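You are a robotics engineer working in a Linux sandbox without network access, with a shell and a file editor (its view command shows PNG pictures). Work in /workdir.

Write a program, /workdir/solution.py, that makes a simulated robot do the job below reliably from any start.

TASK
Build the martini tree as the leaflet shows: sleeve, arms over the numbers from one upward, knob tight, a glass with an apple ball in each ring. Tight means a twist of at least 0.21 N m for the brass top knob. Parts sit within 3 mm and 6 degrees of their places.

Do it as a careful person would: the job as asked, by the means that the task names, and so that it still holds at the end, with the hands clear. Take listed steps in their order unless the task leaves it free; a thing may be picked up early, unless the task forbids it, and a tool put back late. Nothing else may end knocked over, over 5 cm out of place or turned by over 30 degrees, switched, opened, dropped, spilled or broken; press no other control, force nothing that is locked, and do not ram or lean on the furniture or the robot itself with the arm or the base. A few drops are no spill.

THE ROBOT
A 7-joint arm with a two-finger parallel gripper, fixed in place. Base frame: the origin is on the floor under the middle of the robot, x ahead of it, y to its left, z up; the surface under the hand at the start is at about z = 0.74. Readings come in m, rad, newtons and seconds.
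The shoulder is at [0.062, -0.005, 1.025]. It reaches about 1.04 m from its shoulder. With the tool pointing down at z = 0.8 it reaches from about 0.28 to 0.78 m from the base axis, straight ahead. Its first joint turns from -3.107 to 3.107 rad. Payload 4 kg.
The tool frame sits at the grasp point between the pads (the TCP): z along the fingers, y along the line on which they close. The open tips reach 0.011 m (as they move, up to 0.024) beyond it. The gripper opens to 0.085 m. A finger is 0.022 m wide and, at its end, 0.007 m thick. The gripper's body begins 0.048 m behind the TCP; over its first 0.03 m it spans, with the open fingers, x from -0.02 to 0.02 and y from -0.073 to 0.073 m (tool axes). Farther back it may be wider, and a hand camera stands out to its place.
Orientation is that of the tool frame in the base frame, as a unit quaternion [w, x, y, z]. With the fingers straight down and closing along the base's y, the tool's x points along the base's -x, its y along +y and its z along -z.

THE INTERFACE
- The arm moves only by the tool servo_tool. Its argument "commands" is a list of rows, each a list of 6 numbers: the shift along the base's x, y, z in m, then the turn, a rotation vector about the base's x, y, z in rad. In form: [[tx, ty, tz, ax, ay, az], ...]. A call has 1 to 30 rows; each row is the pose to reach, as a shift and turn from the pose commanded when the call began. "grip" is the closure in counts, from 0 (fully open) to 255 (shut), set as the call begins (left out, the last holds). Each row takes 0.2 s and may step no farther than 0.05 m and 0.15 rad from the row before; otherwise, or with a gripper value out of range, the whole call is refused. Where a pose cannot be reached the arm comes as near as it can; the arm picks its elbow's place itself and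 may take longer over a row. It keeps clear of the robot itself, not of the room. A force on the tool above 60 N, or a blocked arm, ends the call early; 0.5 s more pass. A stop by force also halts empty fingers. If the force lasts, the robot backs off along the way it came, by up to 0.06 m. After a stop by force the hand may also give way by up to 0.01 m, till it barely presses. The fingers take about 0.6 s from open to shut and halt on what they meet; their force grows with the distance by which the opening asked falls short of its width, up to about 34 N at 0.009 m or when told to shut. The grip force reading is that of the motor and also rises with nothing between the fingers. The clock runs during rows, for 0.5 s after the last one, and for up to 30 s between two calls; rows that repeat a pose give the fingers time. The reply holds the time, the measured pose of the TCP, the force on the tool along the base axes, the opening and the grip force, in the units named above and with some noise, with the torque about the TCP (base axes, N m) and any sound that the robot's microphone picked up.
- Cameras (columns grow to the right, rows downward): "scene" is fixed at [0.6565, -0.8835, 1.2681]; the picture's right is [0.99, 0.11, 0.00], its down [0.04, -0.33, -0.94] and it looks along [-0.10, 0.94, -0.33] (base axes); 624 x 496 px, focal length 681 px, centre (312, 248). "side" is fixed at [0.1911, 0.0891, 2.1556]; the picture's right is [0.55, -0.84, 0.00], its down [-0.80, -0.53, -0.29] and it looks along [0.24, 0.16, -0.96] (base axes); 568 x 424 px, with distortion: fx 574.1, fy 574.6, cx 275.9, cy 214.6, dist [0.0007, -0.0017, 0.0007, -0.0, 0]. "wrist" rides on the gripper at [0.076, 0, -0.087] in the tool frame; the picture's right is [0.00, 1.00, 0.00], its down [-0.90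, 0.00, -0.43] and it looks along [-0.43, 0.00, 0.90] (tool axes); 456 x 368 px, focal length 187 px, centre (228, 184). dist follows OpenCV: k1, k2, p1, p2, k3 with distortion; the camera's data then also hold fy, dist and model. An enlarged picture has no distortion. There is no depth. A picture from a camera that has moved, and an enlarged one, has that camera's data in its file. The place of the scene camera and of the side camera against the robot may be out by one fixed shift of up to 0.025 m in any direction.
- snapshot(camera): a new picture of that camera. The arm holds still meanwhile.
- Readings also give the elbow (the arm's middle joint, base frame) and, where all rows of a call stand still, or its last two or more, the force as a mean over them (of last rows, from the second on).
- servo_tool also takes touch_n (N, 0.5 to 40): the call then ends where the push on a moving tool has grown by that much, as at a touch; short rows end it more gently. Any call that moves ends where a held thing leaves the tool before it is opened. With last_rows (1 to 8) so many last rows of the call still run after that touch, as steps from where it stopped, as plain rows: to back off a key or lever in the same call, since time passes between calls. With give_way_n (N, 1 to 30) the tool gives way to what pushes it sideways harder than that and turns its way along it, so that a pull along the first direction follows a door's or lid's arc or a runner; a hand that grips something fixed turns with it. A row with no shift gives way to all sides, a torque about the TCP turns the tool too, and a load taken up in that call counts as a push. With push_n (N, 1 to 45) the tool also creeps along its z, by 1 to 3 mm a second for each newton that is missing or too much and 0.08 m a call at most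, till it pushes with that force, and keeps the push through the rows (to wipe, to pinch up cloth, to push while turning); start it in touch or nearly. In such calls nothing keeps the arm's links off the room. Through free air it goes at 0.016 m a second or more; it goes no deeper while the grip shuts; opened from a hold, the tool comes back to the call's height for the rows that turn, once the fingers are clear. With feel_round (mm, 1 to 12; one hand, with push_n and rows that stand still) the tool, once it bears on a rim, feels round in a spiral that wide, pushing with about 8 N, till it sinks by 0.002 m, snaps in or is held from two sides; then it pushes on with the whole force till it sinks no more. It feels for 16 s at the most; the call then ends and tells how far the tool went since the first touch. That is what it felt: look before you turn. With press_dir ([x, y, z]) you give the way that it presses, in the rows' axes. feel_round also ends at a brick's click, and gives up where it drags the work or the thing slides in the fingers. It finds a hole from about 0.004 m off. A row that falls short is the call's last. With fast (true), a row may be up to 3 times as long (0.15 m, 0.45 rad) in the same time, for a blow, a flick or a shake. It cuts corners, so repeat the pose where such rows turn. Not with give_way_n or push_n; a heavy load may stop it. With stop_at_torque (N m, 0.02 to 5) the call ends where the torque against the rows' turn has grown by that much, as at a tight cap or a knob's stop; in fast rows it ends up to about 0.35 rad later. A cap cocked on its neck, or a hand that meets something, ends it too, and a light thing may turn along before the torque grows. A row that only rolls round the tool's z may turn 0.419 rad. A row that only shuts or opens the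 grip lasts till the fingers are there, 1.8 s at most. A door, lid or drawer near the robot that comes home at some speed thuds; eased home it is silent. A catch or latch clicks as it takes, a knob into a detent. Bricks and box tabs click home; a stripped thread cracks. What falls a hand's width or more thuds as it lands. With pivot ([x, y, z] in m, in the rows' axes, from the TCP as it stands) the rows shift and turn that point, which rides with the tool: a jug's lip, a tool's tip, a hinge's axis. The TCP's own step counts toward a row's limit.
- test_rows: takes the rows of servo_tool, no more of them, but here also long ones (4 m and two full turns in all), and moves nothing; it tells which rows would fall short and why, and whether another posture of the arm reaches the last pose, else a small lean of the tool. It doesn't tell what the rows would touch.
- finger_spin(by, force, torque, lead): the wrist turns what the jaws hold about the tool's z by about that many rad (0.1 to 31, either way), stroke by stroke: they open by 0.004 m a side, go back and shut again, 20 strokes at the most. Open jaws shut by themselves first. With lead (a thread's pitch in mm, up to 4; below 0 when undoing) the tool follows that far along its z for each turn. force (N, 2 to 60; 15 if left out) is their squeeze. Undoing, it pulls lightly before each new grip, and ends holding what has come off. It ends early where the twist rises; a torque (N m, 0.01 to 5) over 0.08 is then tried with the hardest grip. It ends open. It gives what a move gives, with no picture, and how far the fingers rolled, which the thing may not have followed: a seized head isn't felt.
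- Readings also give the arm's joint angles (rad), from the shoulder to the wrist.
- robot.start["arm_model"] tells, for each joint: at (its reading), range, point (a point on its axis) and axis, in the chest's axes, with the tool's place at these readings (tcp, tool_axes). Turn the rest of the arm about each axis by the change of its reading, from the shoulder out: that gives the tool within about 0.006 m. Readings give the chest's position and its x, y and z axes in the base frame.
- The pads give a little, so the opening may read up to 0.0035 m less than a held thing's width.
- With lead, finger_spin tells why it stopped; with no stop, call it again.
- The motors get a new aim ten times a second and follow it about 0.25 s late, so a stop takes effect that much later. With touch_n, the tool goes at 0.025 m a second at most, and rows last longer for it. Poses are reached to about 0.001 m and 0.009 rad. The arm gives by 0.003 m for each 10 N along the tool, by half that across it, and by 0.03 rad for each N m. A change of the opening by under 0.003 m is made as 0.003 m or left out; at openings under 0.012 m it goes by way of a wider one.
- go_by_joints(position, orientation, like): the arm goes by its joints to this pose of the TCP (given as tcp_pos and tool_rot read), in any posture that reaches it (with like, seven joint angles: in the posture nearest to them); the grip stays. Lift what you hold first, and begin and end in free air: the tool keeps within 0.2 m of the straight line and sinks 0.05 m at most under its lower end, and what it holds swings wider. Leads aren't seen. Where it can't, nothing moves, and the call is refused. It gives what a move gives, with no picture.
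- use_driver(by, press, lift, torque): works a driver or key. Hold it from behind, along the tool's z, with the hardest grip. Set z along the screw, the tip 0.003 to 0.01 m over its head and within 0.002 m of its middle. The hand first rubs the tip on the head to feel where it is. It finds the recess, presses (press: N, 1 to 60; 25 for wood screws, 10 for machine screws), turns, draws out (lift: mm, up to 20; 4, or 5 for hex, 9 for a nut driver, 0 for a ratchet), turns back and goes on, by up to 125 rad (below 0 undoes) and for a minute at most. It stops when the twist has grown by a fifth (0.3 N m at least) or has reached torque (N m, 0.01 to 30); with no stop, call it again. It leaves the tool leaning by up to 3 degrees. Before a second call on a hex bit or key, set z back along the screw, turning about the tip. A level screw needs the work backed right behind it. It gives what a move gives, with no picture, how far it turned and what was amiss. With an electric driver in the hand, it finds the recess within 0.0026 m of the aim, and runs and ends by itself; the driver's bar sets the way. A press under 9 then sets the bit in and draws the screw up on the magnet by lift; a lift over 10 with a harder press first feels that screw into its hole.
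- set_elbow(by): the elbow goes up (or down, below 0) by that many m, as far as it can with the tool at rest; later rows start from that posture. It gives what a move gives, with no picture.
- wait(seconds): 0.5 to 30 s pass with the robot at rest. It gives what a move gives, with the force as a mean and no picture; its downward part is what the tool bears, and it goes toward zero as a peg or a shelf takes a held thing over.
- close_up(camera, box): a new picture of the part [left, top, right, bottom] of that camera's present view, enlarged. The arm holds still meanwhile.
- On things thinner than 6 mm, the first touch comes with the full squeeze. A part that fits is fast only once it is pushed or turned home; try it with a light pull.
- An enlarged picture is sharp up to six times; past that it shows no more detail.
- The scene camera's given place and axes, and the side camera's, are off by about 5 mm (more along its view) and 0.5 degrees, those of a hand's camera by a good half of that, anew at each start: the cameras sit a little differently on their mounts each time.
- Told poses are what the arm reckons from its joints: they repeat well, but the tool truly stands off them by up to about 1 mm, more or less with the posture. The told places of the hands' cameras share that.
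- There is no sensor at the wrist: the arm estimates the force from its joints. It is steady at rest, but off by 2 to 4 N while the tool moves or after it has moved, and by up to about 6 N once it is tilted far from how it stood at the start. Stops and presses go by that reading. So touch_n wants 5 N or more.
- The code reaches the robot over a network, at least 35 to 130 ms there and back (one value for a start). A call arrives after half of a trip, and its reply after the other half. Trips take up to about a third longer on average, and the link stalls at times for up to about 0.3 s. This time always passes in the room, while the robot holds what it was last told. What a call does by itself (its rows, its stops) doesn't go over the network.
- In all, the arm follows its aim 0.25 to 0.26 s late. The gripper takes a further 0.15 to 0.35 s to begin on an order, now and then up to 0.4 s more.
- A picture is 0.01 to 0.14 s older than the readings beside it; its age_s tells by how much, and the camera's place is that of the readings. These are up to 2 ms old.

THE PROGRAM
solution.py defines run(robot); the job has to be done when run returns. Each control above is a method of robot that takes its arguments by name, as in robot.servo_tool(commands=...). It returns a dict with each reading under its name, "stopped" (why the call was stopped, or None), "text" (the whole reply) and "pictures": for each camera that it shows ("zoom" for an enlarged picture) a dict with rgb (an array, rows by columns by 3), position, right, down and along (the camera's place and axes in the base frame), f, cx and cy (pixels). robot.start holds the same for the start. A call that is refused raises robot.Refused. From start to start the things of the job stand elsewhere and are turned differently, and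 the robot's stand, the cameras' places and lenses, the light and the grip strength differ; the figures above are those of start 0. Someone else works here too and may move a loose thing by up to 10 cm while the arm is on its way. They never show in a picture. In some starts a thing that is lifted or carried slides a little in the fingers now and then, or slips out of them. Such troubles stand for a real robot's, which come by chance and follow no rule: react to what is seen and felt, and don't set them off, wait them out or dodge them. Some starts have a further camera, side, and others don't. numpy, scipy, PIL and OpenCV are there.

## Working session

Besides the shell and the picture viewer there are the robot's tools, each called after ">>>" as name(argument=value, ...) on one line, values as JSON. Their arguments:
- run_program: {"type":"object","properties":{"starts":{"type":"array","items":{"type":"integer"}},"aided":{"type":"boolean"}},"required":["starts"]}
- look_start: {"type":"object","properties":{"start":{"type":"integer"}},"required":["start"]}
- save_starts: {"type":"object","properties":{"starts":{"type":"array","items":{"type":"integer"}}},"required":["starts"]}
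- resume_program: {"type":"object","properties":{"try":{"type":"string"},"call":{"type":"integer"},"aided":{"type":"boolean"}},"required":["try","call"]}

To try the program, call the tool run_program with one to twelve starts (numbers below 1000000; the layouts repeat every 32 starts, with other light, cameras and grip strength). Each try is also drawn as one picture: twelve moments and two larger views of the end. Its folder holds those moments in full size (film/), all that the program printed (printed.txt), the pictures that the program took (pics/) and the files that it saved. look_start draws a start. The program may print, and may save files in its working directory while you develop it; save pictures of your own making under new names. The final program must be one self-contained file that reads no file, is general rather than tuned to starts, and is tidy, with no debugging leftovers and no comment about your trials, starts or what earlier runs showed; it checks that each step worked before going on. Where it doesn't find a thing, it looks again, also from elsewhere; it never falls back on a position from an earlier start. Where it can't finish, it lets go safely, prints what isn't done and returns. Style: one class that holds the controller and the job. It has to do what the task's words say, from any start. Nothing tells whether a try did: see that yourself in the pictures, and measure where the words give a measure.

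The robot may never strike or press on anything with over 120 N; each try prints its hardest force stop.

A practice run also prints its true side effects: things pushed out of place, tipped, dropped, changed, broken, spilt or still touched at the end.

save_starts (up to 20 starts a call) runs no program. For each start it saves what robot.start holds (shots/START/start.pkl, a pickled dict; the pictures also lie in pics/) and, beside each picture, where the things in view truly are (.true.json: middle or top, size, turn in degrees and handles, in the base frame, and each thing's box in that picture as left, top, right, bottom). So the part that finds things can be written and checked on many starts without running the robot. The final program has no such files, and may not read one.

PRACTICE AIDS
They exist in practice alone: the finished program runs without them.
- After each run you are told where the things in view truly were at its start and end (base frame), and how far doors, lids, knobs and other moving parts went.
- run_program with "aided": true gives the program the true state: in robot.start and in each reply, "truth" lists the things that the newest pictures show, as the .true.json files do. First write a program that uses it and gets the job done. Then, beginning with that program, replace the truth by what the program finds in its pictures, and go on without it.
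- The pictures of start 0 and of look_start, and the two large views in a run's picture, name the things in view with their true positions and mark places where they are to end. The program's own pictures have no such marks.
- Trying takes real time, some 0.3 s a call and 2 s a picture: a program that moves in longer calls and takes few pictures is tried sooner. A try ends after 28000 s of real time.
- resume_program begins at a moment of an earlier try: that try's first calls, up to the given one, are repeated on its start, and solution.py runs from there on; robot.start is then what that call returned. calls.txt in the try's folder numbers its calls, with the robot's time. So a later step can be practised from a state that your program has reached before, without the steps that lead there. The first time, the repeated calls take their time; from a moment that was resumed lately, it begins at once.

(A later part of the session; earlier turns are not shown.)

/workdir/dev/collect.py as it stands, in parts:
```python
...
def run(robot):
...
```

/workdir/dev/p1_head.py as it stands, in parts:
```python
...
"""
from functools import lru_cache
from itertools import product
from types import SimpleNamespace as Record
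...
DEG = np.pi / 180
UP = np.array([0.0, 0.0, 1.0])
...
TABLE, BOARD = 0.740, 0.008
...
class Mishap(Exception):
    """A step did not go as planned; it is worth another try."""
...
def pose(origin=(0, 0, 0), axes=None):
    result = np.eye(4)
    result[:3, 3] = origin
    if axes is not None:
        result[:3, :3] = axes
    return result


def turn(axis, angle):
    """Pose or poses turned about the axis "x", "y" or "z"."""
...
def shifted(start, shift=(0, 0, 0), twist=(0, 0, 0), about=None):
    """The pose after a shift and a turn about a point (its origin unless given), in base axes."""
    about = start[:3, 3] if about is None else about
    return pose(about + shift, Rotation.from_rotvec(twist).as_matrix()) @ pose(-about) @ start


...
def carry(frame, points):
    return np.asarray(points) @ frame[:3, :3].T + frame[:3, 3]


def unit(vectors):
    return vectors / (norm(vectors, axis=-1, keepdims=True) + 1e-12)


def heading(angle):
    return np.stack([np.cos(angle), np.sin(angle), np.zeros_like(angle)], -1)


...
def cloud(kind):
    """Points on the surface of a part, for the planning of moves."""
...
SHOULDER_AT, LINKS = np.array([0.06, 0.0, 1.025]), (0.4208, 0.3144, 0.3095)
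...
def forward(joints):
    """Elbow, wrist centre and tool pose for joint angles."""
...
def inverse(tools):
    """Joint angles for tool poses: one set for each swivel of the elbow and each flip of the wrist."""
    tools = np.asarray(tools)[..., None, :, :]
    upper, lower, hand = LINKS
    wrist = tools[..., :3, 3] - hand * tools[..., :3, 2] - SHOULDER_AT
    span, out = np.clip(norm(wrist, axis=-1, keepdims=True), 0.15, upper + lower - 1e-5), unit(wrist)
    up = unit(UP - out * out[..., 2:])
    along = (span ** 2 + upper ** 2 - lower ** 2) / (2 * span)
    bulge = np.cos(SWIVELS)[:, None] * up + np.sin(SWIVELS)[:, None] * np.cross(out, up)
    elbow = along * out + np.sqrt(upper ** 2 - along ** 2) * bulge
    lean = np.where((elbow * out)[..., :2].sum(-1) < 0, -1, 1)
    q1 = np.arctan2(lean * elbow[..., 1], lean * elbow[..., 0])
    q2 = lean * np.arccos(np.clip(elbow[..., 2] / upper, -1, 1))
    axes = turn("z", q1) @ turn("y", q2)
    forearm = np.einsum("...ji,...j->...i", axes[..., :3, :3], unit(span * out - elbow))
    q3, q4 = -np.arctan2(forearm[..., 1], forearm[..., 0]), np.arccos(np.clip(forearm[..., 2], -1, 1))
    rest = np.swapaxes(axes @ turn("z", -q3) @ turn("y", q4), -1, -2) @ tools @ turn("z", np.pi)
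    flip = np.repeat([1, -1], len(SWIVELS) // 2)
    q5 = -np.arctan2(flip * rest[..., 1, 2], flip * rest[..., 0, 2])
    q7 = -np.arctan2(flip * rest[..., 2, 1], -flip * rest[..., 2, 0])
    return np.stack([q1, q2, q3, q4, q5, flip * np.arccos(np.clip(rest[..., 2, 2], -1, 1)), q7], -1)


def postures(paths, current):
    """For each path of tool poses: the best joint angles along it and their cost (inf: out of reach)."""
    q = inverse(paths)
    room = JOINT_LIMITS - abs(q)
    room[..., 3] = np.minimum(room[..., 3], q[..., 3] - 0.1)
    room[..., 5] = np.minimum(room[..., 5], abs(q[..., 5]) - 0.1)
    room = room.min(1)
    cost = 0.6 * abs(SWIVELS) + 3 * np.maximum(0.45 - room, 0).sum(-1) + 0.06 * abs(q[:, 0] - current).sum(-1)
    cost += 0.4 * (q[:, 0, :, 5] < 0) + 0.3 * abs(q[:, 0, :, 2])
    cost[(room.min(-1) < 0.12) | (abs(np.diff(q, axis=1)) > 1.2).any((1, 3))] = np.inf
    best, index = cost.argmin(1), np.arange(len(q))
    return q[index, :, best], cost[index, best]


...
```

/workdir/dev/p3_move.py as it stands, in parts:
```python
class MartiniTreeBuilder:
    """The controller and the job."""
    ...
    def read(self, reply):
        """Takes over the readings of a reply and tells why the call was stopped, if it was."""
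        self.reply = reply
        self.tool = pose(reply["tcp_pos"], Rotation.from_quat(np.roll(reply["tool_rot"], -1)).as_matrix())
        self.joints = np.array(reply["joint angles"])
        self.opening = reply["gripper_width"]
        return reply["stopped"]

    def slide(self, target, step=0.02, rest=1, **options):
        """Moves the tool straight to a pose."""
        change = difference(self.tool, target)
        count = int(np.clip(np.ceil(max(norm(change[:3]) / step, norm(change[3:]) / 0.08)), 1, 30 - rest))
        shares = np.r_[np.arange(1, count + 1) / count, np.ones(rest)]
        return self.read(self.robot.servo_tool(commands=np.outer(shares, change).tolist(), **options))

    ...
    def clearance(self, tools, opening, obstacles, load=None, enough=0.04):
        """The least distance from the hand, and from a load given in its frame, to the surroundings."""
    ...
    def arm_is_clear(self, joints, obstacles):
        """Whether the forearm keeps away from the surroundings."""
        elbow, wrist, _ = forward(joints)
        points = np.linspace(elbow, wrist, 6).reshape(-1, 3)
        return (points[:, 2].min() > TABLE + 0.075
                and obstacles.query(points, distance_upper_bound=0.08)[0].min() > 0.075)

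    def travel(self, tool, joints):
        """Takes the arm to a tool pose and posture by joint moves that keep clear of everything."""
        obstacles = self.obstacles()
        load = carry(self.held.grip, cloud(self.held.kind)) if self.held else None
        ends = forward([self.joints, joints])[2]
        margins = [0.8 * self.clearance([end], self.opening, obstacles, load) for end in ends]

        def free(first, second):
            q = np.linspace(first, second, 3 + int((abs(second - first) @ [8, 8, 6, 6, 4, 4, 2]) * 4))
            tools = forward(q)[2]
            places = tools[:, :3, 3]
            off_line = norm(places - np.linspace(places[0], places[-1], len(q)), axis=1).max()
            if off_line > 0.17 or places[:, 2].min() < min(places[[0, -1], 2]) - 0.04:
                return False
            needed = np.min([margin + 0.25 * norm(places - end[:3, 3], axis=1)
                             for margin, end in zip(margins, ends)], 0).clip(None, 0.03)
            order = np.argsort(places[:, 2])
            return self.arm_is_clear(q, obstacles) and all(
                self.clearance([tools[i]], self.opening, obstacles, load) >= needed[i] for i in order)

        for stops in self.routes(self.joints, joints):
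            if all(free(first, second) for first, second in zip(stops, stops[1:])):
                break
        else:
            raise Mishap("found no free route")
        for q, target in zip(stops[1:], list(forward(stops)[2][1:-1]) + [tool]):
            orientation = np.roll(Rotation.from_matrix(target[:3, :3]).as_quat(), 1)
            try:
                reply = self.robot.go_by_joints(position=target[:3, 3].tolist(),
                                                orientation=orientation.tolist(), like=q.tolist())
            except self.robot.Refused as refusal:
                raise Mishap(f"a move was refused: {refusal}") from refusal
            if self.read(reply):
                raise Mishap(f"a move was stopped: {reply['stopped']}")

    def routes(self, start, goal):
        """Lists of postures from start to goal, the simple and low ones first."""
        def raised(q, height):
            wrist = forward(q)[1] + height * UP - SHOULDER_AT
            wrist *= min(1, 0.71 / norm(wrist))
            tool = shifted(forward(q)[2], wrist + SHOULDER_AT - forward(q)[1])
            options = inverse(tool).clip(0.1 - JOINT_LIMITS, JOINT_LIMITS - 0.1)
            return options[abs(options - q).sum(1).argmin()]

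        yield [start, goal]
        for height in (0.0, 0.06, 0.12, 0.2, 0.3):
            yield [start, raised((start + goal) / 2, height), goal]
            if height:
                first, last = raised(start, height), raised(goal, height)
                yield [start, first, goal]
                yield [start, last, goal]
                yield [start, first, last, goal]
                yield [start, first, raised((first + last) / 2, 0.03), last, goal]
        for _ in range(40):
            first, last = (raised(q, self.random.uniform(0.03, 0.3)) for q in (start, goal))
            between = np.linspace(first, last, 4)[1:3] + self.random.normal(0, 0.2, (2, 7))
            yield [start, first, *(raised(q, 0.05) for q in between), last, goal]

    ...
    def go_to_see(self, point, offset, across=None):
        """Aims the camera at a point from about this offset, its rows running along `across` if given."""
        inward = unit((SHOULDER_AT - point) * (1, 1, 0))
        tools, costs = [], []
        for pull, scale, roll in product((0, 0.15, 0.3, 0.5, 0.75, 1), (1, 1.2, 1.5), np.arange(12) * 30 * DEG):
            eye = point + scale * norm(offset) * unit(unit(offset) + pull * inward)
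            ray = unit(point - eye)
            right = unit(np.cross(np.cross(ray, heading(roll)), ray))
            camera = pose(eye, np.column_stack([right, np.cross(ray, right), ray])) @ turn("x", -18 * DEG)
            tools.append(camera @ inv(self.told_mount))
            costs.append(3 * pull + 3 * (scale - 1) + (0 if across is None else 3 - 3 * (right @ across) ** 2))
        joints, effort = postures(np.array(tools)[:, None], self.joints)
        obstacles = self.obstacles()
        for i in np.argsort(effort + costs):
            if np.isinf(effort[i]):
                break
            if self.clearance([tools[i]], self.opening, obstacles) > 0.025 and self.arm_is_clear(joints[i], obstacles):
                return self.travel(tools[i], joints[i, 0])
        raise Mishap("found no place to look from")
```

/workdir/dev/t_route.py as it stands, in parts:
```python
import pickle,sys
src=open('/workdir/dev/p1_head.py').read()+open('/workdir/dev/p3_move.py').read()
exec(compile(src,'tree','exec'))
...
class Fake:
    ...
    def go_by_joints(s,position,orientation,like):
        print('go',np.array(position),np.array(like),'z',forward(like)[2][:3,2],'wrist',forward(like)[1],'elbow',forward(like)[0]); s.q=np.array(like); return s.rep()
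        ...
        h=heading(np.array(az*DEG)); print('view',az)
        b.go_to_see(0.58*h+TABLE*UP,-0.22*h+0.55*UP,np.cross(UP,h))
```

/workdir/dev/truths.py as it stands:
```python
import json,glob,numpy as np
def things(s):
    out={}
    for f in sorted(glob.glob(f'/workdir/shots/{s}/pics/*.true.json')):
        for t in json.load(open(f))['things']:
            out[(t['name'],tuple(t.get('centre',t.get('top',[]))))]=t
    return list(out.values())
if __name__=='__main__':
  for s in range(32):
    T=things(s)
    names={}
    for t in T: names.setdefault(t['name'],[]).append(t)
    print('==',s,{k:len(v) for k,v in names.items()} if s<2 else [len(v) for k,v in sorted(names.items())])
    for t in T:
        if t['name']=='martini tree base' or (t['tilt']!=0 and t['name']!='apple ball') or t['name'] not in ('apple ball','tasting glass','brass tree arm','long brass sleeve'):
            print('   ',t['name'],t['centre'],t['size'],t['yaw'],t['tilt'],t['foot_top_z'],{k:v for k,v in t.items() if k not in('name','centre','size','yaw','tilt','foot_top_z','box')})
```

View /workdir/dev/t.png

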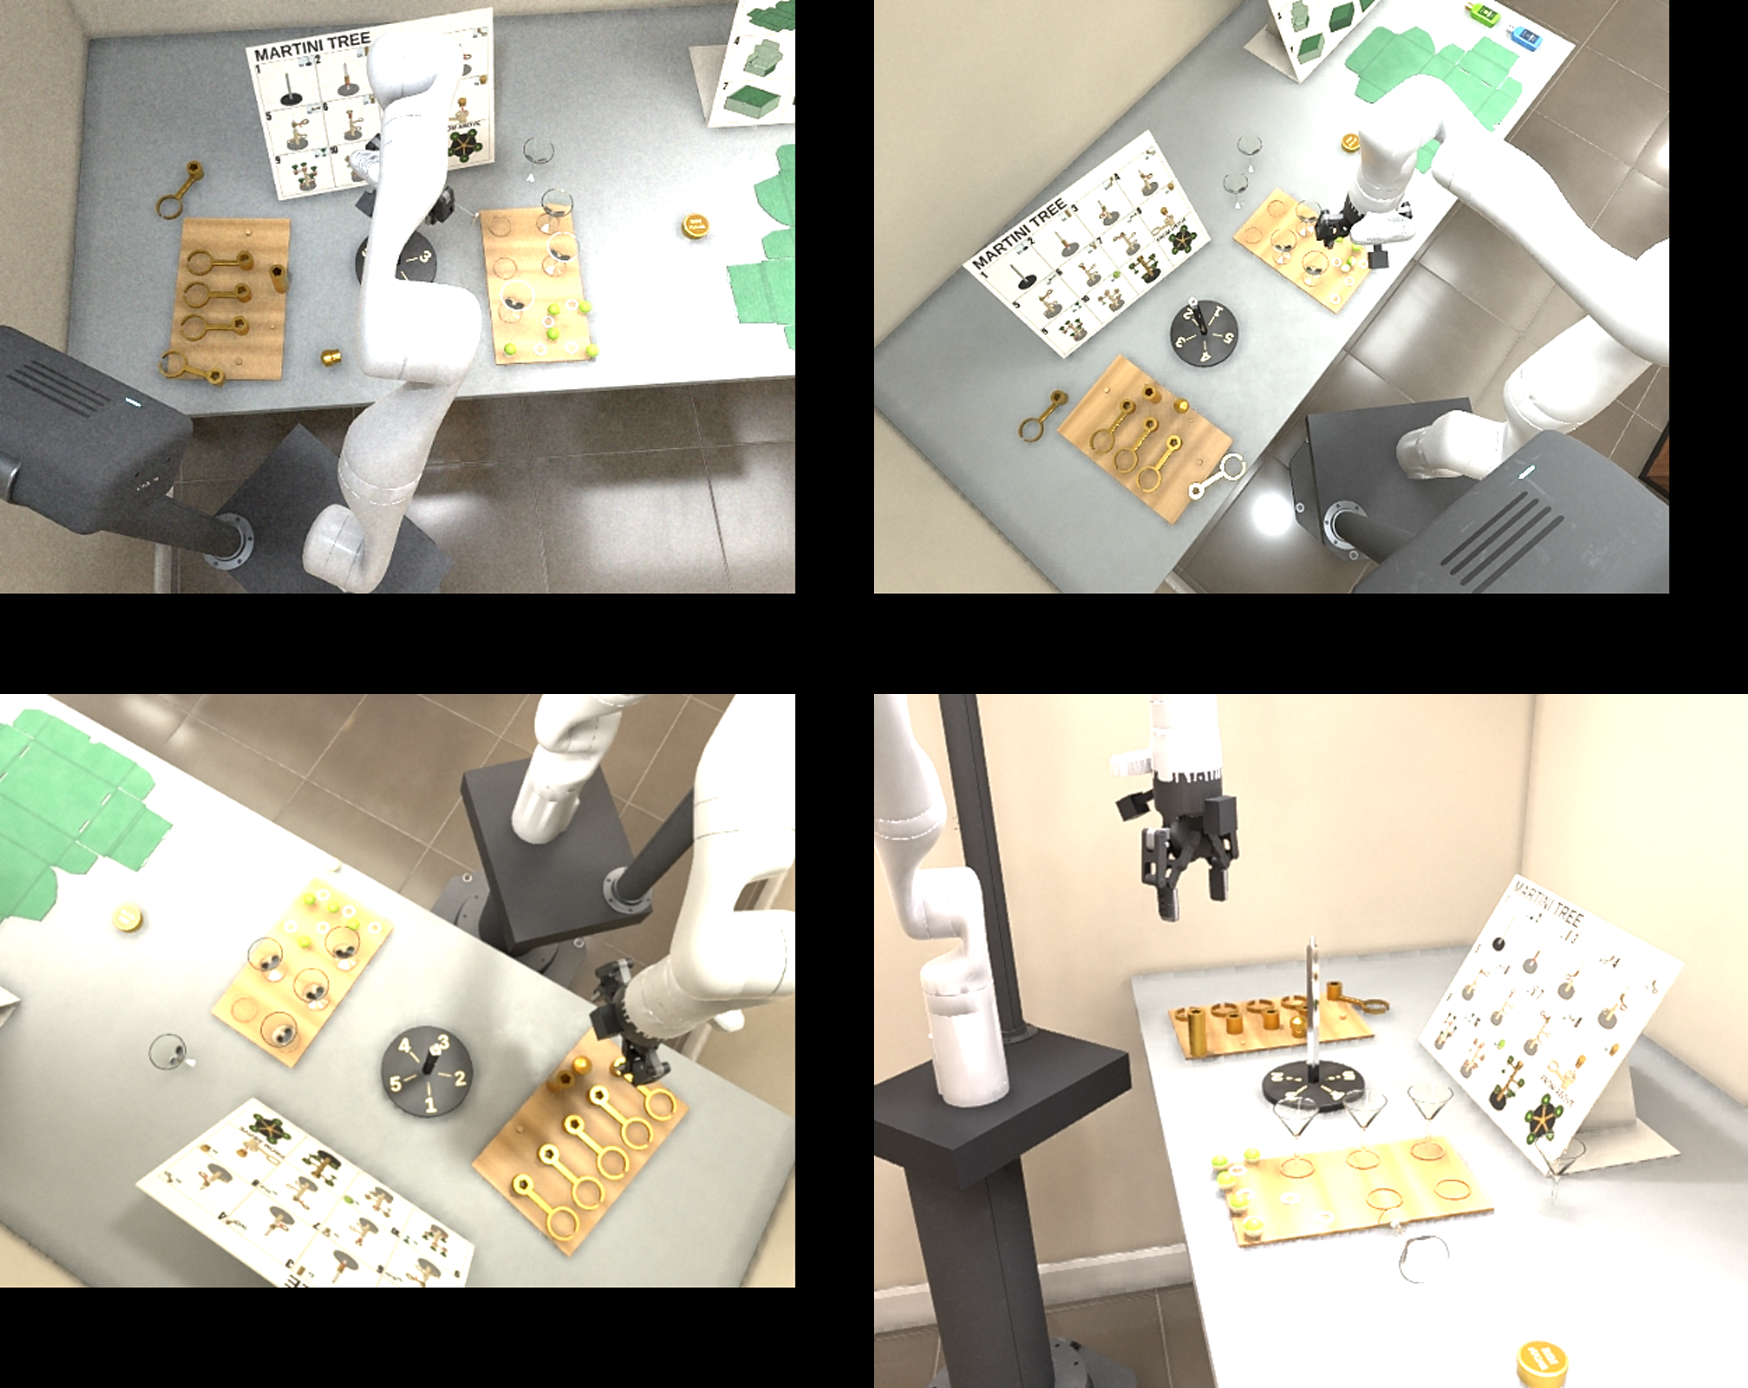

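```bash
cd /workdir/dev; python3 - <<'EOF'
s=open('p1_head.py').read()
s=s.replace('''def postures(paths, current):''','''def mast_distance(joints):
    """How far the middle line of the arm keeps from the robot's own mast and the head on it."""
    elbow, wrist, tool = forward(joints)
    points = np.concatenate([np.linspace(SHOULDER_AT, elbow, 4), np.linspace(elbow, wrist, 4)[1:],
                             np.linspace(wrist, tool[..., :3, 3], 4)[1:]])
    mast = norm(points[..., :2] - (-0.06, 0.18), axis=-1) - 0.03
    head = norm(np.maximum(abs(points - (-0.04, 0.18, 1.515)) - (0.11, 0.10, 0.045), 0), axis=-1)
    return np.minimum(mast, head).min(0)


def postures(paths, current):''')
s=s.replace('''    cost[(room.min(-1) < 0.12) |''','''    from_mast = mast_distance(q).min(1)
    cost += 30 * np.maximum(0.11 - from_mast, 0)
    cost[(room.min(-1) < 0.12) | (from_mast < 0.07) |''')
open('p1_head.py','w').write(s)
s=open('p3_move.py').read()
a=s.index('    def travel('); b=s.index('    def routes(')
s=s[:a]+'''    def travel(self, tool, joints):
        """Takes the arm to a tool pose and posture by joint moves that keep clear of everything."""
        obstacles = self.obstacles()
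        for attempt in range(3):
            route = next(islice(self.free_routes(self.joints, joints, obstacles), attempt, None), None)
            if route is None:
                break
            try:
                for q, target in zip(route[1:], list(forward(route)[2][1:-1]) + [tool]):
                    orientation = np.roll(Rotation.from_matrix(target[:3, :3]).as_quat(), 1)
                    if self.read(self.robot.go_by_joints(position=target[:3, 3].tolist(),
                                                         orientation=orientation.tolist(), like=q.tolist())):
                        raise Mishap(f"a move was stopped: {self.reply['stopped']}")
                return
            except self.robot.Refused:
                continue
        raise Mishap("found no free route")

    def free_routes(self, start, goal, obstacles):
        """Those routes on which the arm, the hand and its load touch nothing."""
        load = carry(self.held.grip, cloud(self.held.kind)) if self.held else None
        ends = forward([start, goal])[2]
        margins = [0.8 * self.clearance([end], self.opening, obstacles, load) for end in ends]
        from_mast = min(0.08, mast_distance([start, goal]).min() - 0.005)

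        def free(first, second):
            q = np.linspace(first, second, 3 + int((abs(second - first) @ [8, 8, 6, 6, 4, 4, 2]) * 4))
            tools = forward(q)[2]
            places = tools[:, :3, 3]
            off_line = norm(places - np.linspace(places[0], places[-1], len(q)), axis=1).max()
            if off_line > 0.17 or places[:, 2].min() < min(places[[0, -1], 2]) - 0.04:
                return False
            needed = np.min([margin + 0.25 * norm(places - end[:3, 3], axis=1)
                             for margin, end in zip(margins, ends)], 0).clip(None, 0.03)
            return mast_distance(q).min() > from_mast and self.arm_is_clear(q, obstacles) and all(
                self.clearance([tools[i]], self.opening, obstacles, load) >= needed[i]
                for i in np.argsort(places[:, 2]))

        return (route for route in self.routes(start, goal) if all(map(free, route, route[1:])))

'''+s[b:]
open('p3_move.py','w').write(s)
s=open('p1_head.py').read().replace('from itertools import product','from itertools import islice, product'); open('p1_head.py','w').write(s)
for f in ('t_route.py','collect.py'):
    s=open(f).read().replace('-0.22*h+0.55*UP','-0.1*h+0.52*UP'); open(f,'w').write(s)
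EOF
python3 t_route.py; python3 - <<'EOF'
import pickle
exec(open('/workdir/dev/p1_head.py').read())
print([round(float(mast_distance(pickle.load(open(f'/workdir/shots/{n}/start.pkl','rb'))['joint angles'])),3) for n in range(32)])
EOF
```

```text
[ 0.3   0.47 -0.41  1.23  0.18  1.47  2.45]
view -25
[0.182, 0.186, 0.163, 0.186, 0.186, 0.056, 0.06, 0.186, 0.186, 0.186, 0.186, 0.186, 0.063, 0.162, 0.078, 0.116, 0.186, 0.08, 0.078, 0.186, 0.064, 0.177, 0.186, 0.186, 0.155, 0.16, 0.119, 0.137, 0.186, 0.122, 0.186, 0.186]Traceback (most recent call last):
  File "/workdir/dev/t_route.py", line 20, in <module>
    b.go_to_see(0.58*h+TABLE*UP,-0.1*h+0.52*UP,np.cross(UP,h))
    ~~~~~~~~~~~^^^^^^^^^^^^^^^^^^^^^^^^^^^^^^^^^^^^^^^^^^^^^^^
  File "tree", line 539, in go_to_see
  File "tree", line 433, in travel
Mishap: found no free route
```

```bash
cd /workdir/dev; cat >> t_route.py <<'EOF'
EOF
python3 - <<'EOF'
s=open('/workdir/dev/t_route.py').read().split('for n in (3,20)')[0]
exec(s)
r=Fake(3); b=MartiniTreeBuilder(r)
b.slide(shifted(b.tool,(0,0,max(0,1.12-b.tool[2,3]))))
def tr(tool,j):
    print(b.joints,j,tool[:3,3],mast_distance([b.joints,j]))
    for rt in islice(b.routes(b.joints,j),6):
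        for f,s in zip(rt,rt[1:]):
            q=np.linspace(f,s,20); P=forward(q)[2][:,:3,3]
            print(f,s,norm(P-np.linspace(P[0],P[-1],20),axis=1).max().round(3),P[:,2].min().round(3),mast_distance(q).min().round(3),b.arm_is_clear(q,b.obstacles()))
        print()
b.travel=tr
h=heading(np.array(-25*DEG))
b.go_to_see(0.58*h+TABLE*UP,-0.1*h+0.52*UP,np.cross(UP,h))
EOF
```

```text
[ 0.29  0.47 -0.46  1.05  0.2   1.66  2.45] [ 0.76 -0.17  1.05  1.63  0.21  1.28 -0.25] [ 0.4  -0.18  1.15] [0.19 0.13]
[ 0.29  0.47 -0.46  1.05  0.2   1.66  2.45] [ 0.76 -0.17  1.05  1.63  0.21  1.28 -0.25] 0.064 1.117 0.068 True

[ 0.29  0.47 -0.46  1.05  0.2   1.66  2.45] [ 0.29  0.15 -0.    1.34  0.26  1.48  1.05] 0.014 1.117 0.084 True
[ 0.29  0.15 -0.    1.34  0.26  1.48  1.05] [ 0.76 -0.17  1.05  1.63  0.21  1.28 -0.25] 0.025 1.155 0.075 True

[ 0.29  0.47 -0.46  1.05  0.2   1.66  2.45] [0.29 0.17 0.   1.11 0.26 1.68 1.1 ] 0.016 1.117 0.09 True
[0.29 0.17 0.   1.11 0.26 1.68 1.1 ] [ 0.76 -0.17  1.05  1.63  0.21  1.28 -0.25] 0.028 1.155 0.074 True

[ 0.29  0.47 -0.46  1.05  0.2   1.66  2.45] [ 0.36  0.5  -0.41  0.81  0.2   1.87  2.48] 0.002 1.117 0.186 True
[ 0.36  0.5  -0.41  0.81  0.2   1.87  2.48] [ 0.76 -0.17  1.05  1.63  0.21  1.28 -0.25] 0.068 1.155 0.067 True

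[ 0.29  0.47 -0.46  1.05  0.2   1.66  2.45] [ 0.82 -0.15  1.09  1.42  0.19  1.47 -0.22] 0.063 1.117 0.066 True
[ 0.82 -0.15  1.09  1.42  0.19  1.47 -0.22] [ 0.76 -0.17  1.05  1.63  0.21  1.28 -0.25] 0.001 1.155 0.129 True

[ 0.29  0.47 -0.46  1.05  0.2   1.66  2.45] [ 0.36  0.5  -0.41  0.81  0.2   1.87  2.48] 0.002 1.117 0.186 True
[ 0.36  0.5  -0.41  0.81  0.2   1.87  2.48] [ 0.82 -0.15  1.09  1.42  0.19  1.47 -0.22] 0.065 1.177 0.065 True
[ 0.82 -0.15  1.09  1.42  0.19  1.47 -0.22] [ 0.76 -0.17  1.05  1.63  0.21  1.28 -0.25] 0.001 1.155 0.129 True
```

```bash
cd /workdir/dev; sed -i 's/from_mast = min(0.08, mast_distance/from_mast = min(0.062, mast_distance/' p3_move.py; sed -i 's/(from_mast < 0.07)/(from_mast < 0.065)/' p1_head.py; sed -i 's/-0.1\*h+0.52\*UP/-0.04*h+0.52*UP/' t_route.py collect.py; python3 t_route.py; cp collect.py ../solution.py
```

```text
[ 0.3   0.47 -0.41  1.23  0.18  1.47  2.45]
view -25
go [ 0.44 -0.2   1.16] [-0.48  0.13  0.    1.38  0.    1.43 -0.04] z [ 0.18 -0.1  -0.98] wrist [ 0.39 -0.17  1.46] elbow [ 0.11 -0.02  1.44]
view 25
go [0.44 0.2  1.16] [-0.3   0.2  -0.99  1.38  0.2   1.45 -0.15] z [ 0.18  0.1  -0.98] wrist [0.39 0.17 1.46] elbow [ 0.14 -0.02  1.44]
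view 75
go [0.14 0.47 1.16] [ 0.57  0.55 -1.53  1.25  0.66  1.64 -0.35] z [ 0.02  0.2  -0.98] wrist [0.14 0.4  1.46] elbow [0.25 0.12 1.38]
[ 1.58  0.44 -0.01  1.45  0.    1.25  1.55]
view -25
go [0.45 0.24 1.14] [0.55 0.26 0.   1.25 0.   1.52 0.76] z [ 0.09  0.05 -0.99] wrist [0.42 0.22 1.45] elbow [0.15 0.06 1.43]
go [ 0.44 -0.2   1.16] [-0.49  0.12 -0.    1.39  0.    1.42 -0.04] z [ 0.18 -0.1  -0.98] wrist [ 0.38 -0.17  1.46] elbow [ 0.11 -0.02  1.44]
view 25
go [0.44 0.2  1.16] [-0.33  0.2  -1.01  1.39  0.2   1.44 -0.14] z [ 0.18  0.1  -0.98] wrist [0.38 0.17 1.46] elbow [ 0.14 -0.03  1.44]
view 75
go [0.14 0.46 1.16] [ 0.56  0.55 -1.54  1.26  0.66  1.64 -0.35] z [ 0.02  0.2  -0.98] wrist [0.14 0.4  1.46] elbow [0.25 0.12 1.38]
```

>>> run_program(starts=[3,20], aided=true)

```text
start 3: the program ran to its end; ended at 88 s after 91 calls; force stops 0; side effects: none; picture: runs/008_start3/film.png
truly, at the start (base frame, m): martini tree base middle [0.492, 0.282, 0.858], turned -90.0 degrees; long brass sleeve middle [0.323, 0.409, 0.783], turned 16.0 degrees; brass tree arm middle [0.107, 0.416, 0.762], turned 112.0 degrees; tasting glass middle [0.809, 0.213, 0.782], turned -19.0 degrees; apple ball middle [0.498, 0.023, 0.759], turned -46.0 degrees; brass tree arm middle [0.188, 0.443, 0.762], turned 131.0 degrees; tasting glass middle [0.652, 0.27, 0.763], turned 3.0 degrees; apple ball middle [0.607, 0.01, 0.759], turned 179.0 degrees; brass tree arm middle [0.235, 0.484, 0.762], turned 131.0 degrees; tasting glass middle [0.557, 0.067, 0.79], turned -46.0 degrees; apple ball middle [0.57, -0.016, 0.759], turned 180.0 degrees; brass tree arm middle [0.282, 0.524, 0.762], turned 131.0 degrees; tasting glass middle [0.742, 0.122, 0.79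], turned -46.0 degrees; apple ball middle [0.591, -0.086, 0.759], turned 50.0 degrees; brass tree arm middle [0.337, 0.687, 0.754], turned -171.0 degrees; tasting glass middle [0.681, 0.062, 0.79], turned -46.0 degrees
truly, at the end (base frame, m): martini tree base middle [0.492, 0.282, 0.858], turned -90.0 degrees; long brass sleeve middle [0.323, 0.409, 0.783], turned 16.0 degrees; brass tree arm middle [0.107, 0.416, 0.762], turned 112.0 degrees; tasting glass middle [0.809, 0.213, 0.782], turned -19.0 degrees; apple ball middle [0.498, 0.023, 0.759], turned -46.0 degrees; brass tree arm middle [0.188, 0.443, 0.762], turned 131.0 degrees; tasting glass middle [0.652, 0.27, 0.763], turned 3.0 degrees; apple ball middle [0.607, 0.01, 0.759], turned 179.0 degrees; brass tree arm middle [0.235, 0.484, 0.762], turned 131.0 degrees; tasting glass middle [0.557, 0.067, 0.79], turned -46.0 degrees; apple ball middle [0.57, -0.016, 0.759], turned 180.0 degrees; brass tree arm middle [0.282, 0.524, 0.762], turned 131.0 degrees; tasting glass middle [0.742, 0.122, 0.79], turned -46.0 degrees; apple ball middle [0.591, -0.086, 0.759], turned 50.0 degrees; brass tree arm middle [0.337, 0.687, 0.754], turned -171.0 degrees; tasting glass middle [0.681, 0.062, 0.79], turned -46.0 degrees
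54

start 20: the program crashed; ended at 21 s after 24 calls; force stops 0; side effects: none; picture: runs/008_start20/film.png
truly, at the start (base frame, m): martini tree base middle [0.319, 0.493, 0.858], turned 180.0 degrees; long brass sleeve middle [0.13, 0.641, 0.783], turned -94.0 degrees; brass tree arm middle [-0.026, 0.621, 0.762], turned 136.0 degrees; tasting glass middle [0.515, 0.436, 0.79], turned -47.0 degrees; apple ball middle [0.369, 0.259, 0.759], turned 49.0 degrees; brass tree arm middle [0.017, 0.666, 0.762], turned 136.0 degrees; tasting glass middle [0.453, 0.378, 0.79], turned -47.0 degrees; apple ball middle [0.452, 0.218, 0.759], turned 146.0 degrees; brass tree arm middle [0.059, 0.711, 0.762], turned 136.0 degrees; tasting glass middle [0.391, 0.32, 0.79], turned -47.0 degrees; apple ball middle [0.406, 0.173, 0.759], turned 143.0 degrees; brass tree arm middle [0.102, 0.756, 0.762], turned 136.0 degrees; tasting glass middle [0.67, 0.413, 0.763], turned 40.0 degrees; apple ball middle [0.424, 0.292, 0.759], turned 156.0 degrees; brass tree arm middle [0.183, 0.872, 0.759], turned 67.0 degrees; tasting glass middle [0.514, 0.313, 0.79], turned -47.0 degrees
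truly, at the end (base frame, m): martini tree base middle [0.319, 0.493, 0.858], turned 180.0 degrees; long brass sleeve middle [0.13, 0.641, 0.783], turned -94.0 degrees; brass tree arm middle [-0.026, 0.621, 0.762], turned 136.0 degrees; tasting glass middle [0.515, 0.436, 0.79], turned -47.0 degrees; apple ball middle [0.369, 0.259, 0.759], turned 49.0 degrees; brass tree arm middle [0.017, 0.666, 0.762], turned 136.0 degrees; tasting glass middle [0.453, 0.378, 0.79], turned -47.0 degrees; apple ball middle [0.452, 0.218, 0.759], turned 146.0 degrees; brass tree arm middle [0.059, 0.711, 0.762], turned 136.0 degrees; tasting glass middle [0.391, 0.32, 0.79], turned -47.0 degrees; apple ball middle [0.406, 0.173, 0.759], turned 143.0 degrees; brass tree arm middle [0.102, 0.756, 0.762], turned 136.0 degrees; tasting glass middle [0.67, 0.413, 0.763], turned 40.0 degrees; apple ball middle [0.424, 0.292, 0.759], turned 156.0 degrees; brass tree arm middle [0.183, 0.872, 0.759], turned 67.0 degrees; tasting glass middle [0.514, 0.313, 0.79], turned -47.0 degrees
Traceback (most recent call last):
  File "solution.py", line 18, in run
    b.go_to_see(base+s*u+d*n,-back*n+0.46*UP,u); dump(b.panorama(3),f'surv{k}'); k+=1
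    ~~~~~~~~~~~^^^^^^^^^^^^^^^^^^^^^^^^^^^^^^^^
  File "tree", line 539, in go_to_see
  File "tree", line 433, in travel
<run_path>.Mishap: found no free route
```

```bash
cd /workdir/dev; cat > fake.py <<'EOF'
# kinematics-only stand-in for offline planner tests (exec after the program source)
import pickle,sys
sys.path.insert(0,'/workdir/dev')
from truths import things as true_things
np.set_printoptions(precision=2,suppress=True,linewidth=150)
class Fake:
    class Refused(Exception): pass
    def __init__(s,n,verbose=False):
        s.start=pickle.load(open(f'/workdir/shots/{n}/start.pkl','rb')); s.q=np.array(s.start['joint angles']); s.start['truth']=true_things(n); s.v=verbose; s.t=0; s.n=0; s.w=0.085
    def rep(s):
        t=forward(s.q)[2]
        return {'tcp_pos':t[:3,3],'tool_rot':np.roll(Rotation.from_matrix(t[:3,:3]).as_quat(),1),'joint angles':s.q,'gripper_width':s.w,'stopped':None}
    def go_by_joints(s,position,orientation,like):
        if s.v: print('go',np.array(position),np.array(like),'z',forward(like)[2][:3,2],'wrist',forward(like)[1],'elbow',forward(like)[0])
        s.t+=0.5+abs(np.array(like)-s.q).max()/0.34; s.n+=1; s.q=np.array(like); return s.rep()
    def servo_tool(s,commands,grip=None,**k):
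        if grip is not None: s.w=0.0851-0.000333*grip
        c=np.array(commands[-1]); t=shifted(forward(s.q)[2],c[:3],c[3:]); o=inverse(t); s.q=o[abs(o-s.q).sum(1).argmin()]; s.t+=0.5+0.2*len(commands); return s.rep()
    def wait(s,seconds): return s.rep()
EOF
cat > t_route.py <<'EOF'
import time,sys
src=open('/workdir/dev/collect.py').read(); exec(src); exec(open('/workdir/dev/fake.py').read())
dump=lambda *a:None
MartiniTreeBuilder.panorama=lambda s,z:None; MartiniTreeBuilder.close_up=lambda s,*z:None
_tr=MartiniTreeBuilder.travel
def tr(s,tool,j):
    try: _tr(s,tool,j)
    except Mishap: print('FAIL',s.joints,j,s.tool[:3,3],tool[:3,3],mast_distance([s.joints,j])); raise
MartiniTreeBuilder.travel=tr
for n in map(int,sys.argv[1:] or range(32)):
    r=Fake(n,len(sys.argv)==2)
    try: run(r); print(n,'ok',r.n,round(r.t))
    except Mishap as e: print(n,e)
EOF
python3 t_route.py 2>&1 | grep -v '^[0-9]*$'
```

```text
FAIL [ 0.97  0.52 -0.88  1.07  0.6   1.52  1.98] [ 0.82 -0.24  0.    2.07  0.07  0.78 -0.32] [0.19 0.55 1.14] [0.32 0.25 1.09] [0.11 0.1 ]
0 found no free route
FAIL [ 0.56  0.55 -1.55  1.26  0.66  1.64 -0.36] [ 1.37 -0.28  0.    2.1   0.56  1.25 -1.53] [0.14 0.46 1.16] [0.26 0.18 1.09] [0.11 0.09]
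1 found no free route
2 ok 18 67
3 ok 22 74
4 ok 20 80
FAIL [ 1.09  0.66 -1.28  1.04  0.93  1.73  1.63] [ 1.14 -0.44 -0.    2.18  0.2   0.9  -0.2 ] [0.08 0.56 1.14] [0.22 0.23 1.09] [0.11 0.11]
5 found no free route
FAIL [ 0.83  0.61 -1.41  1.21  0.88  1.67  1.67] [ 0.94 -0.42 -0.    2.17  0.16  0.87 -0.48] [0.14 0.51 1.14] [0.26 0.21 1.09] [0.11 0.11]
6 found no free route
7 ok 19 67
FAIL [ 0.47  0.56 -1.6   1.39  0.82  1.6   1.76] [ 0.37 -0.37 -0.    2.14 -0.23  0.87  0.27] [0.2  0.45 1.14] [0.33 0.16 1.09] [0.12 0.12]
8 found no free route
FAIL [ 1.21  0.61 -0.76  0.88  0.64  1.6   1.93] [ 0.94 -0.26 -0.    2.08  0.08  0.78  0.05] [0.13 0.59 1.14] [0.28 0.28 1.09] [0.1 0.1]
9 found no free route
10 ok 14 76
11 ok 14 77
12 ok 13 82
FAIL [ 1.44  0.65 -0.72  0.8   0.7   1.72  2.26] [ 1.2  -0.41 -0.    2.17  0.23  0.89 -0.27] [0.05 0.59 1.14] [0.22 0.25 1.09] [0.11 0.11]
13 found no free route
14 ok 15 72
FAIL [ 1.47  0.64 -0.36  0.73  0.42  1.6   2.01] [ 1.85 -0.3   0.48  2.08  0.51  0.9  -0.55] [0.1  0.62 1.14] [0.25 0.3  1.09] [0.11 0.11]
15 found no free route
16 ok 20 85
17 ok 15 72
FAIL [ 0.65  0.58 -1.52  1.32  0.85  1.63  1.68] [ 0.32 -0.38  0.    2.15 -0.33  0.92  0.86] [0.16 0.48 1.14] [0.31 0.17 1.09] [0.11 0.12]
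18 found no free route
FAIL [ 1.1   0.58 -0.79  0.94  0.63  1.57  1.98] [ 1.75 -0.27  0.55  2.05  0.5   0.88 -0.88] [0.17 0.58 1.14] [0.3  0.28 1.09] [0.11 0.12]
19 found no free route
FAIL [ 1.4   0.72 -1.31  1.3   1.23  1.69 -1.52] [ 1.51 -0.24 -0.    2.07  0.41  0.91 -0.66] [-0.06  0.56  1.09] [0.18 0.32 1.09] [0.12 0.09]
20 found no free route
21 ok 15 67
FAIL [ 1.22  0.66 -1.46  1.49  1.18  1.68 -1.59] [ 1.28 -0.34  0.    2.13  0.28  0.87 -0.37] [-0.02  0.51  1.09] [0.21 0.28 1.09] [0.11 0.1 ]
22 found no free route
23 ok 15 75
FAIL [ 0.52  0.55 -1.66  1.44  0.82  1.62  1.63] [ 0.19 -0.38 -0.    2.16 -0.39  0.97  1.01] [0.15 0.45 1.14] [0.31 0.15 1.09] [0.09 0.12]
24 found no free route
25 ok 15 74
26 ok 19 69
27 ok 14 74
28 ok 14 70
29 ok 14 74
FAIL [ 0.56  0.55 -1.54  1.26  0.66  1.64 -0.36] [ 0.95 -0.28  0.    2.1   0.51  1.05 -1.14] [0.14 0.46 1.16] [0.33 0.15 1.09] [0.11 0.1 ]
30 found no free route
FAIL [ 0.6   0.41 -1.14  1.31  0.58  1.45  2.01] [ 0.39 -0.32  0.    2.12 -0.21  0.83  0.26] [0.22 0.47 1.14] [0.34 0.17 1.09] [0.12 0.12]
31 found no free route
```

```bash
cd /workdir/dev; python3 - <<'EOF'
s=open('p1_head.py').read()
a=s.index('    lean = np.where('); b=s.index('    axes = turn("z", q1) @ turn("y", q2)')
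s=s[:a]+'    q1, q2 = np.arctan2(elbow[..., 1], elbow[..., 0]), np.arccos(np.clip(elbow[..., 2] / upper, -1, 1))\n'+s[b:]
s=s.replace('''    room[..., 3] = np.minimum(room[..., 3], q[..., 3] - 0.1)
''','''    room[..., 1] = np.minimum(room[..., 1], q[..., 1] + 0.05)
    room[..., 2] = 2.0 - abs(q[..., 2])
    room[..., 3] = np.minimum(room[..., 3], q[..., 3] - 0.1)
''')
open('p1_head.py','w').write(s)
s=open('p3_move.py').read()
a=s.index('        for pull, scale, roll in product(')
s=s[:a]+'''        pulls = (-0.45, -0.3, -0.15, 0, 0.15, 0.3, 0.5, 0.75, 1)
        for pull, scale, roll in product(pulls, (0.85, 1, 1.2, 1.5), np.arange(12) * 30 * DEG):
            eye = point + scale * norm(offset) * unit(unit(offset) + pull * inward)
            ray = unit(point - eye)
            right = unit(np.cross(np.cross(ray, heading(roll)), ray))
            camera = pose(eye, np.column_stack([right, np.cross(ray, right), ray])) @ turn("x", -18 * DEG)
            tools.append(camera @ inv(self.told_mount))
            costs.append(4 * abs(pull) + 4 * abs(scale - 1) + (0 if across is None else 3 - 3 * (right @ across) ** 2))
        joints, effort = postures(np.array(tools)[:, None], self.joints)
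        obstacles = self.obstacles()
        usable = (i for i in np.argsort(effort + costs) if np.isfinite(effort[i])
                  and self.clearance([tools[i]], self.opening, obstacles) > 0.025
                  and self.arm_is_clear(joints[i], obstacles))
        for i in islice(usable, 6):
            with suppress(Mishap):
                return self.travel(tools[i], joints[i, 0])
        raise Mishap("found no place to look from")
'''
open('p3_move.py','w').write(s)
s=open('p1_head.py').read().replace('from functools import','from contextlib import suppress\nfrom functools import'); open('p1_head.py','w').write(s)
EOF
time python3 t_route.py 2>&1 | grep -v '^[0-9]*$'; python3 t_route.py 20
```

```text
0 ok 13 82
1 ok 13 98
2 ok 13 87
3 ok 15 85
4 ok 13 88
5 ok 14 96
6 ok 14 86
7 ok 16 76
8 ok 15 86
9 ok 13 84
10 ok 16 75
11 ok 15 74
12 ok 14 86
13 ok 13 87
14 ok 15 90
15 ok 14 84
16 ok 13 86
17 ok 13 86
18 ok 13 82
19 ok 13 83
20 ok 15 90
21 ok 14 86
22 ok 16 97
23 ok 14 88
24 ok 14 66
25 ok 15 91
26 ok 13 87
27 ok 14 90
28 ok 13 85
29 ok 14 87
30 ok 15 90
31 ok 13 86
go [0.45 0.24 1.14] [0.55 0.26 0.   1.25 0.   1.52 0.76] z [ 0.09  0.05 -0.99] wrist [0.42 0.22 1.45] elbow [0.15 0.06 1.43]
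go [ 0.44 -0.2   1.16] [-0.49  0.12 -0.    1.39  0.    1.42 -0.04] z [ 0.18 -0.1  -0.98] wrist [ 0.38 -0.17  1.46] elbow [ 0.11 -0.02  1.44]
go [0.44 0.2  1.16] [-0.52  0.33 -1.42  1.39  0.4   1.5  -0.32] z [ 0.18  0.1  -0.98] wrist [0.38 0.17 1.46] elbow [ 0.18 -0.07  1.42]
go [0.14 0.46 1.16] [ 0.56  0.55 -1.54  1.26  0.66  1.64 -0.35] z [ 0.02  0.2  -0.98] wrist [0.14 0.4  1.46] elbow [0.25 0.12 1.38]
go [-0.06  0.56  1.09] [ 1.4   0.72 -1.31  1.3   1.23  1.69 -1.52] z [ 0.34  0.39 -0.86] wrist [-0.16  0.44  1.35] elbow [0.11 0.27 1.34]
go [0.12 0.51 1.17] [ 0.95  0.58 -1.43  1.16  1.    1.8   0.54] z [ 0.3   0.23 -0.93] wrist [0.02 0.44 1.46] elbow [0.2  0.19 1.38]
go [0.23 0.43 1.14] [ 0.43  0.37 -1.28  1.4   0.59  1.47  2.49] z [ 0.22  0.18 -0.96] wrist [0.17 0.38 1.43] elbow [0.2  0.06 1.42]
go [0.54 0.24 1.15] [ 0.43  0.45 -0.    0.96 -0.06  1.6  -2.54] z [ 0.09  0.11 -0.99] wrist [0.51 0.21 1.45] elbow [0.23 0.08 1.4 ]
go [0.59 0.22 1.1 ] [ 0.37  0.49  0.    1.05 -0.05  1.41  0.16] z [ 0.16  0.11 -0.98] wrist [0.54 0.18 1.4 ] elbow [0.25 0.07 1.4 ]
go [0.41 0.35 1.1 ] [ 0.34  0.34 -0.62  1.34  0.19  1.32  0.11] z [ 0.11  0.16 -0.98] wrist [0.38 0.3  1.4 ] elbow [0.19 0.05 1.42]
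go [0.18 0.54 1.1 ] [ 0.95  0.55 -0.87  1.13  0.54  1.49 -0.66] z [ 0.11  0.16 -0.98] wrist [0.14 0.49 1.4 ] elbow [0.19 0.18 1.38]
go [0.02 0.65 1.09] [ 1.41  0.69 -0.73  0.92  0.66  1.42 -0.92] z [ 0.11  0.3  -0.95] wrist [-0.02  0.55  1.38] elbow [0.1  0.26 1.35]
go [0.28 0.47 1.11] [ 0.99  0.47 -0.46  1.08  0.37  1.59  0.74] z [ 0.17  0.01 -0.98] wrist [0.22 0.47 1.42] elbow [0.17 0.16 1.4 ]
go [0.31 0.46 1.12] [ 0.78  0.41 -0.52  1.17  0.24  1.44  2.43] z [ 0.09  0.14 -0.99] wrist [0.28 0.42 1.42] elbow [0.18 0.12 1.41]
go [0.34 0.47 1.12] [ 0.94  0.59  0.    0.84 -0.16  1.71 -1.49] z [-0.13  0.1  -0.99] wrist [0.38 0.44 1.42] elbow [0.2  0.19 1.38]
1
20 ok 15 90
real	0m33.830s
user	0m32.326s
sys	0m1.527s
```

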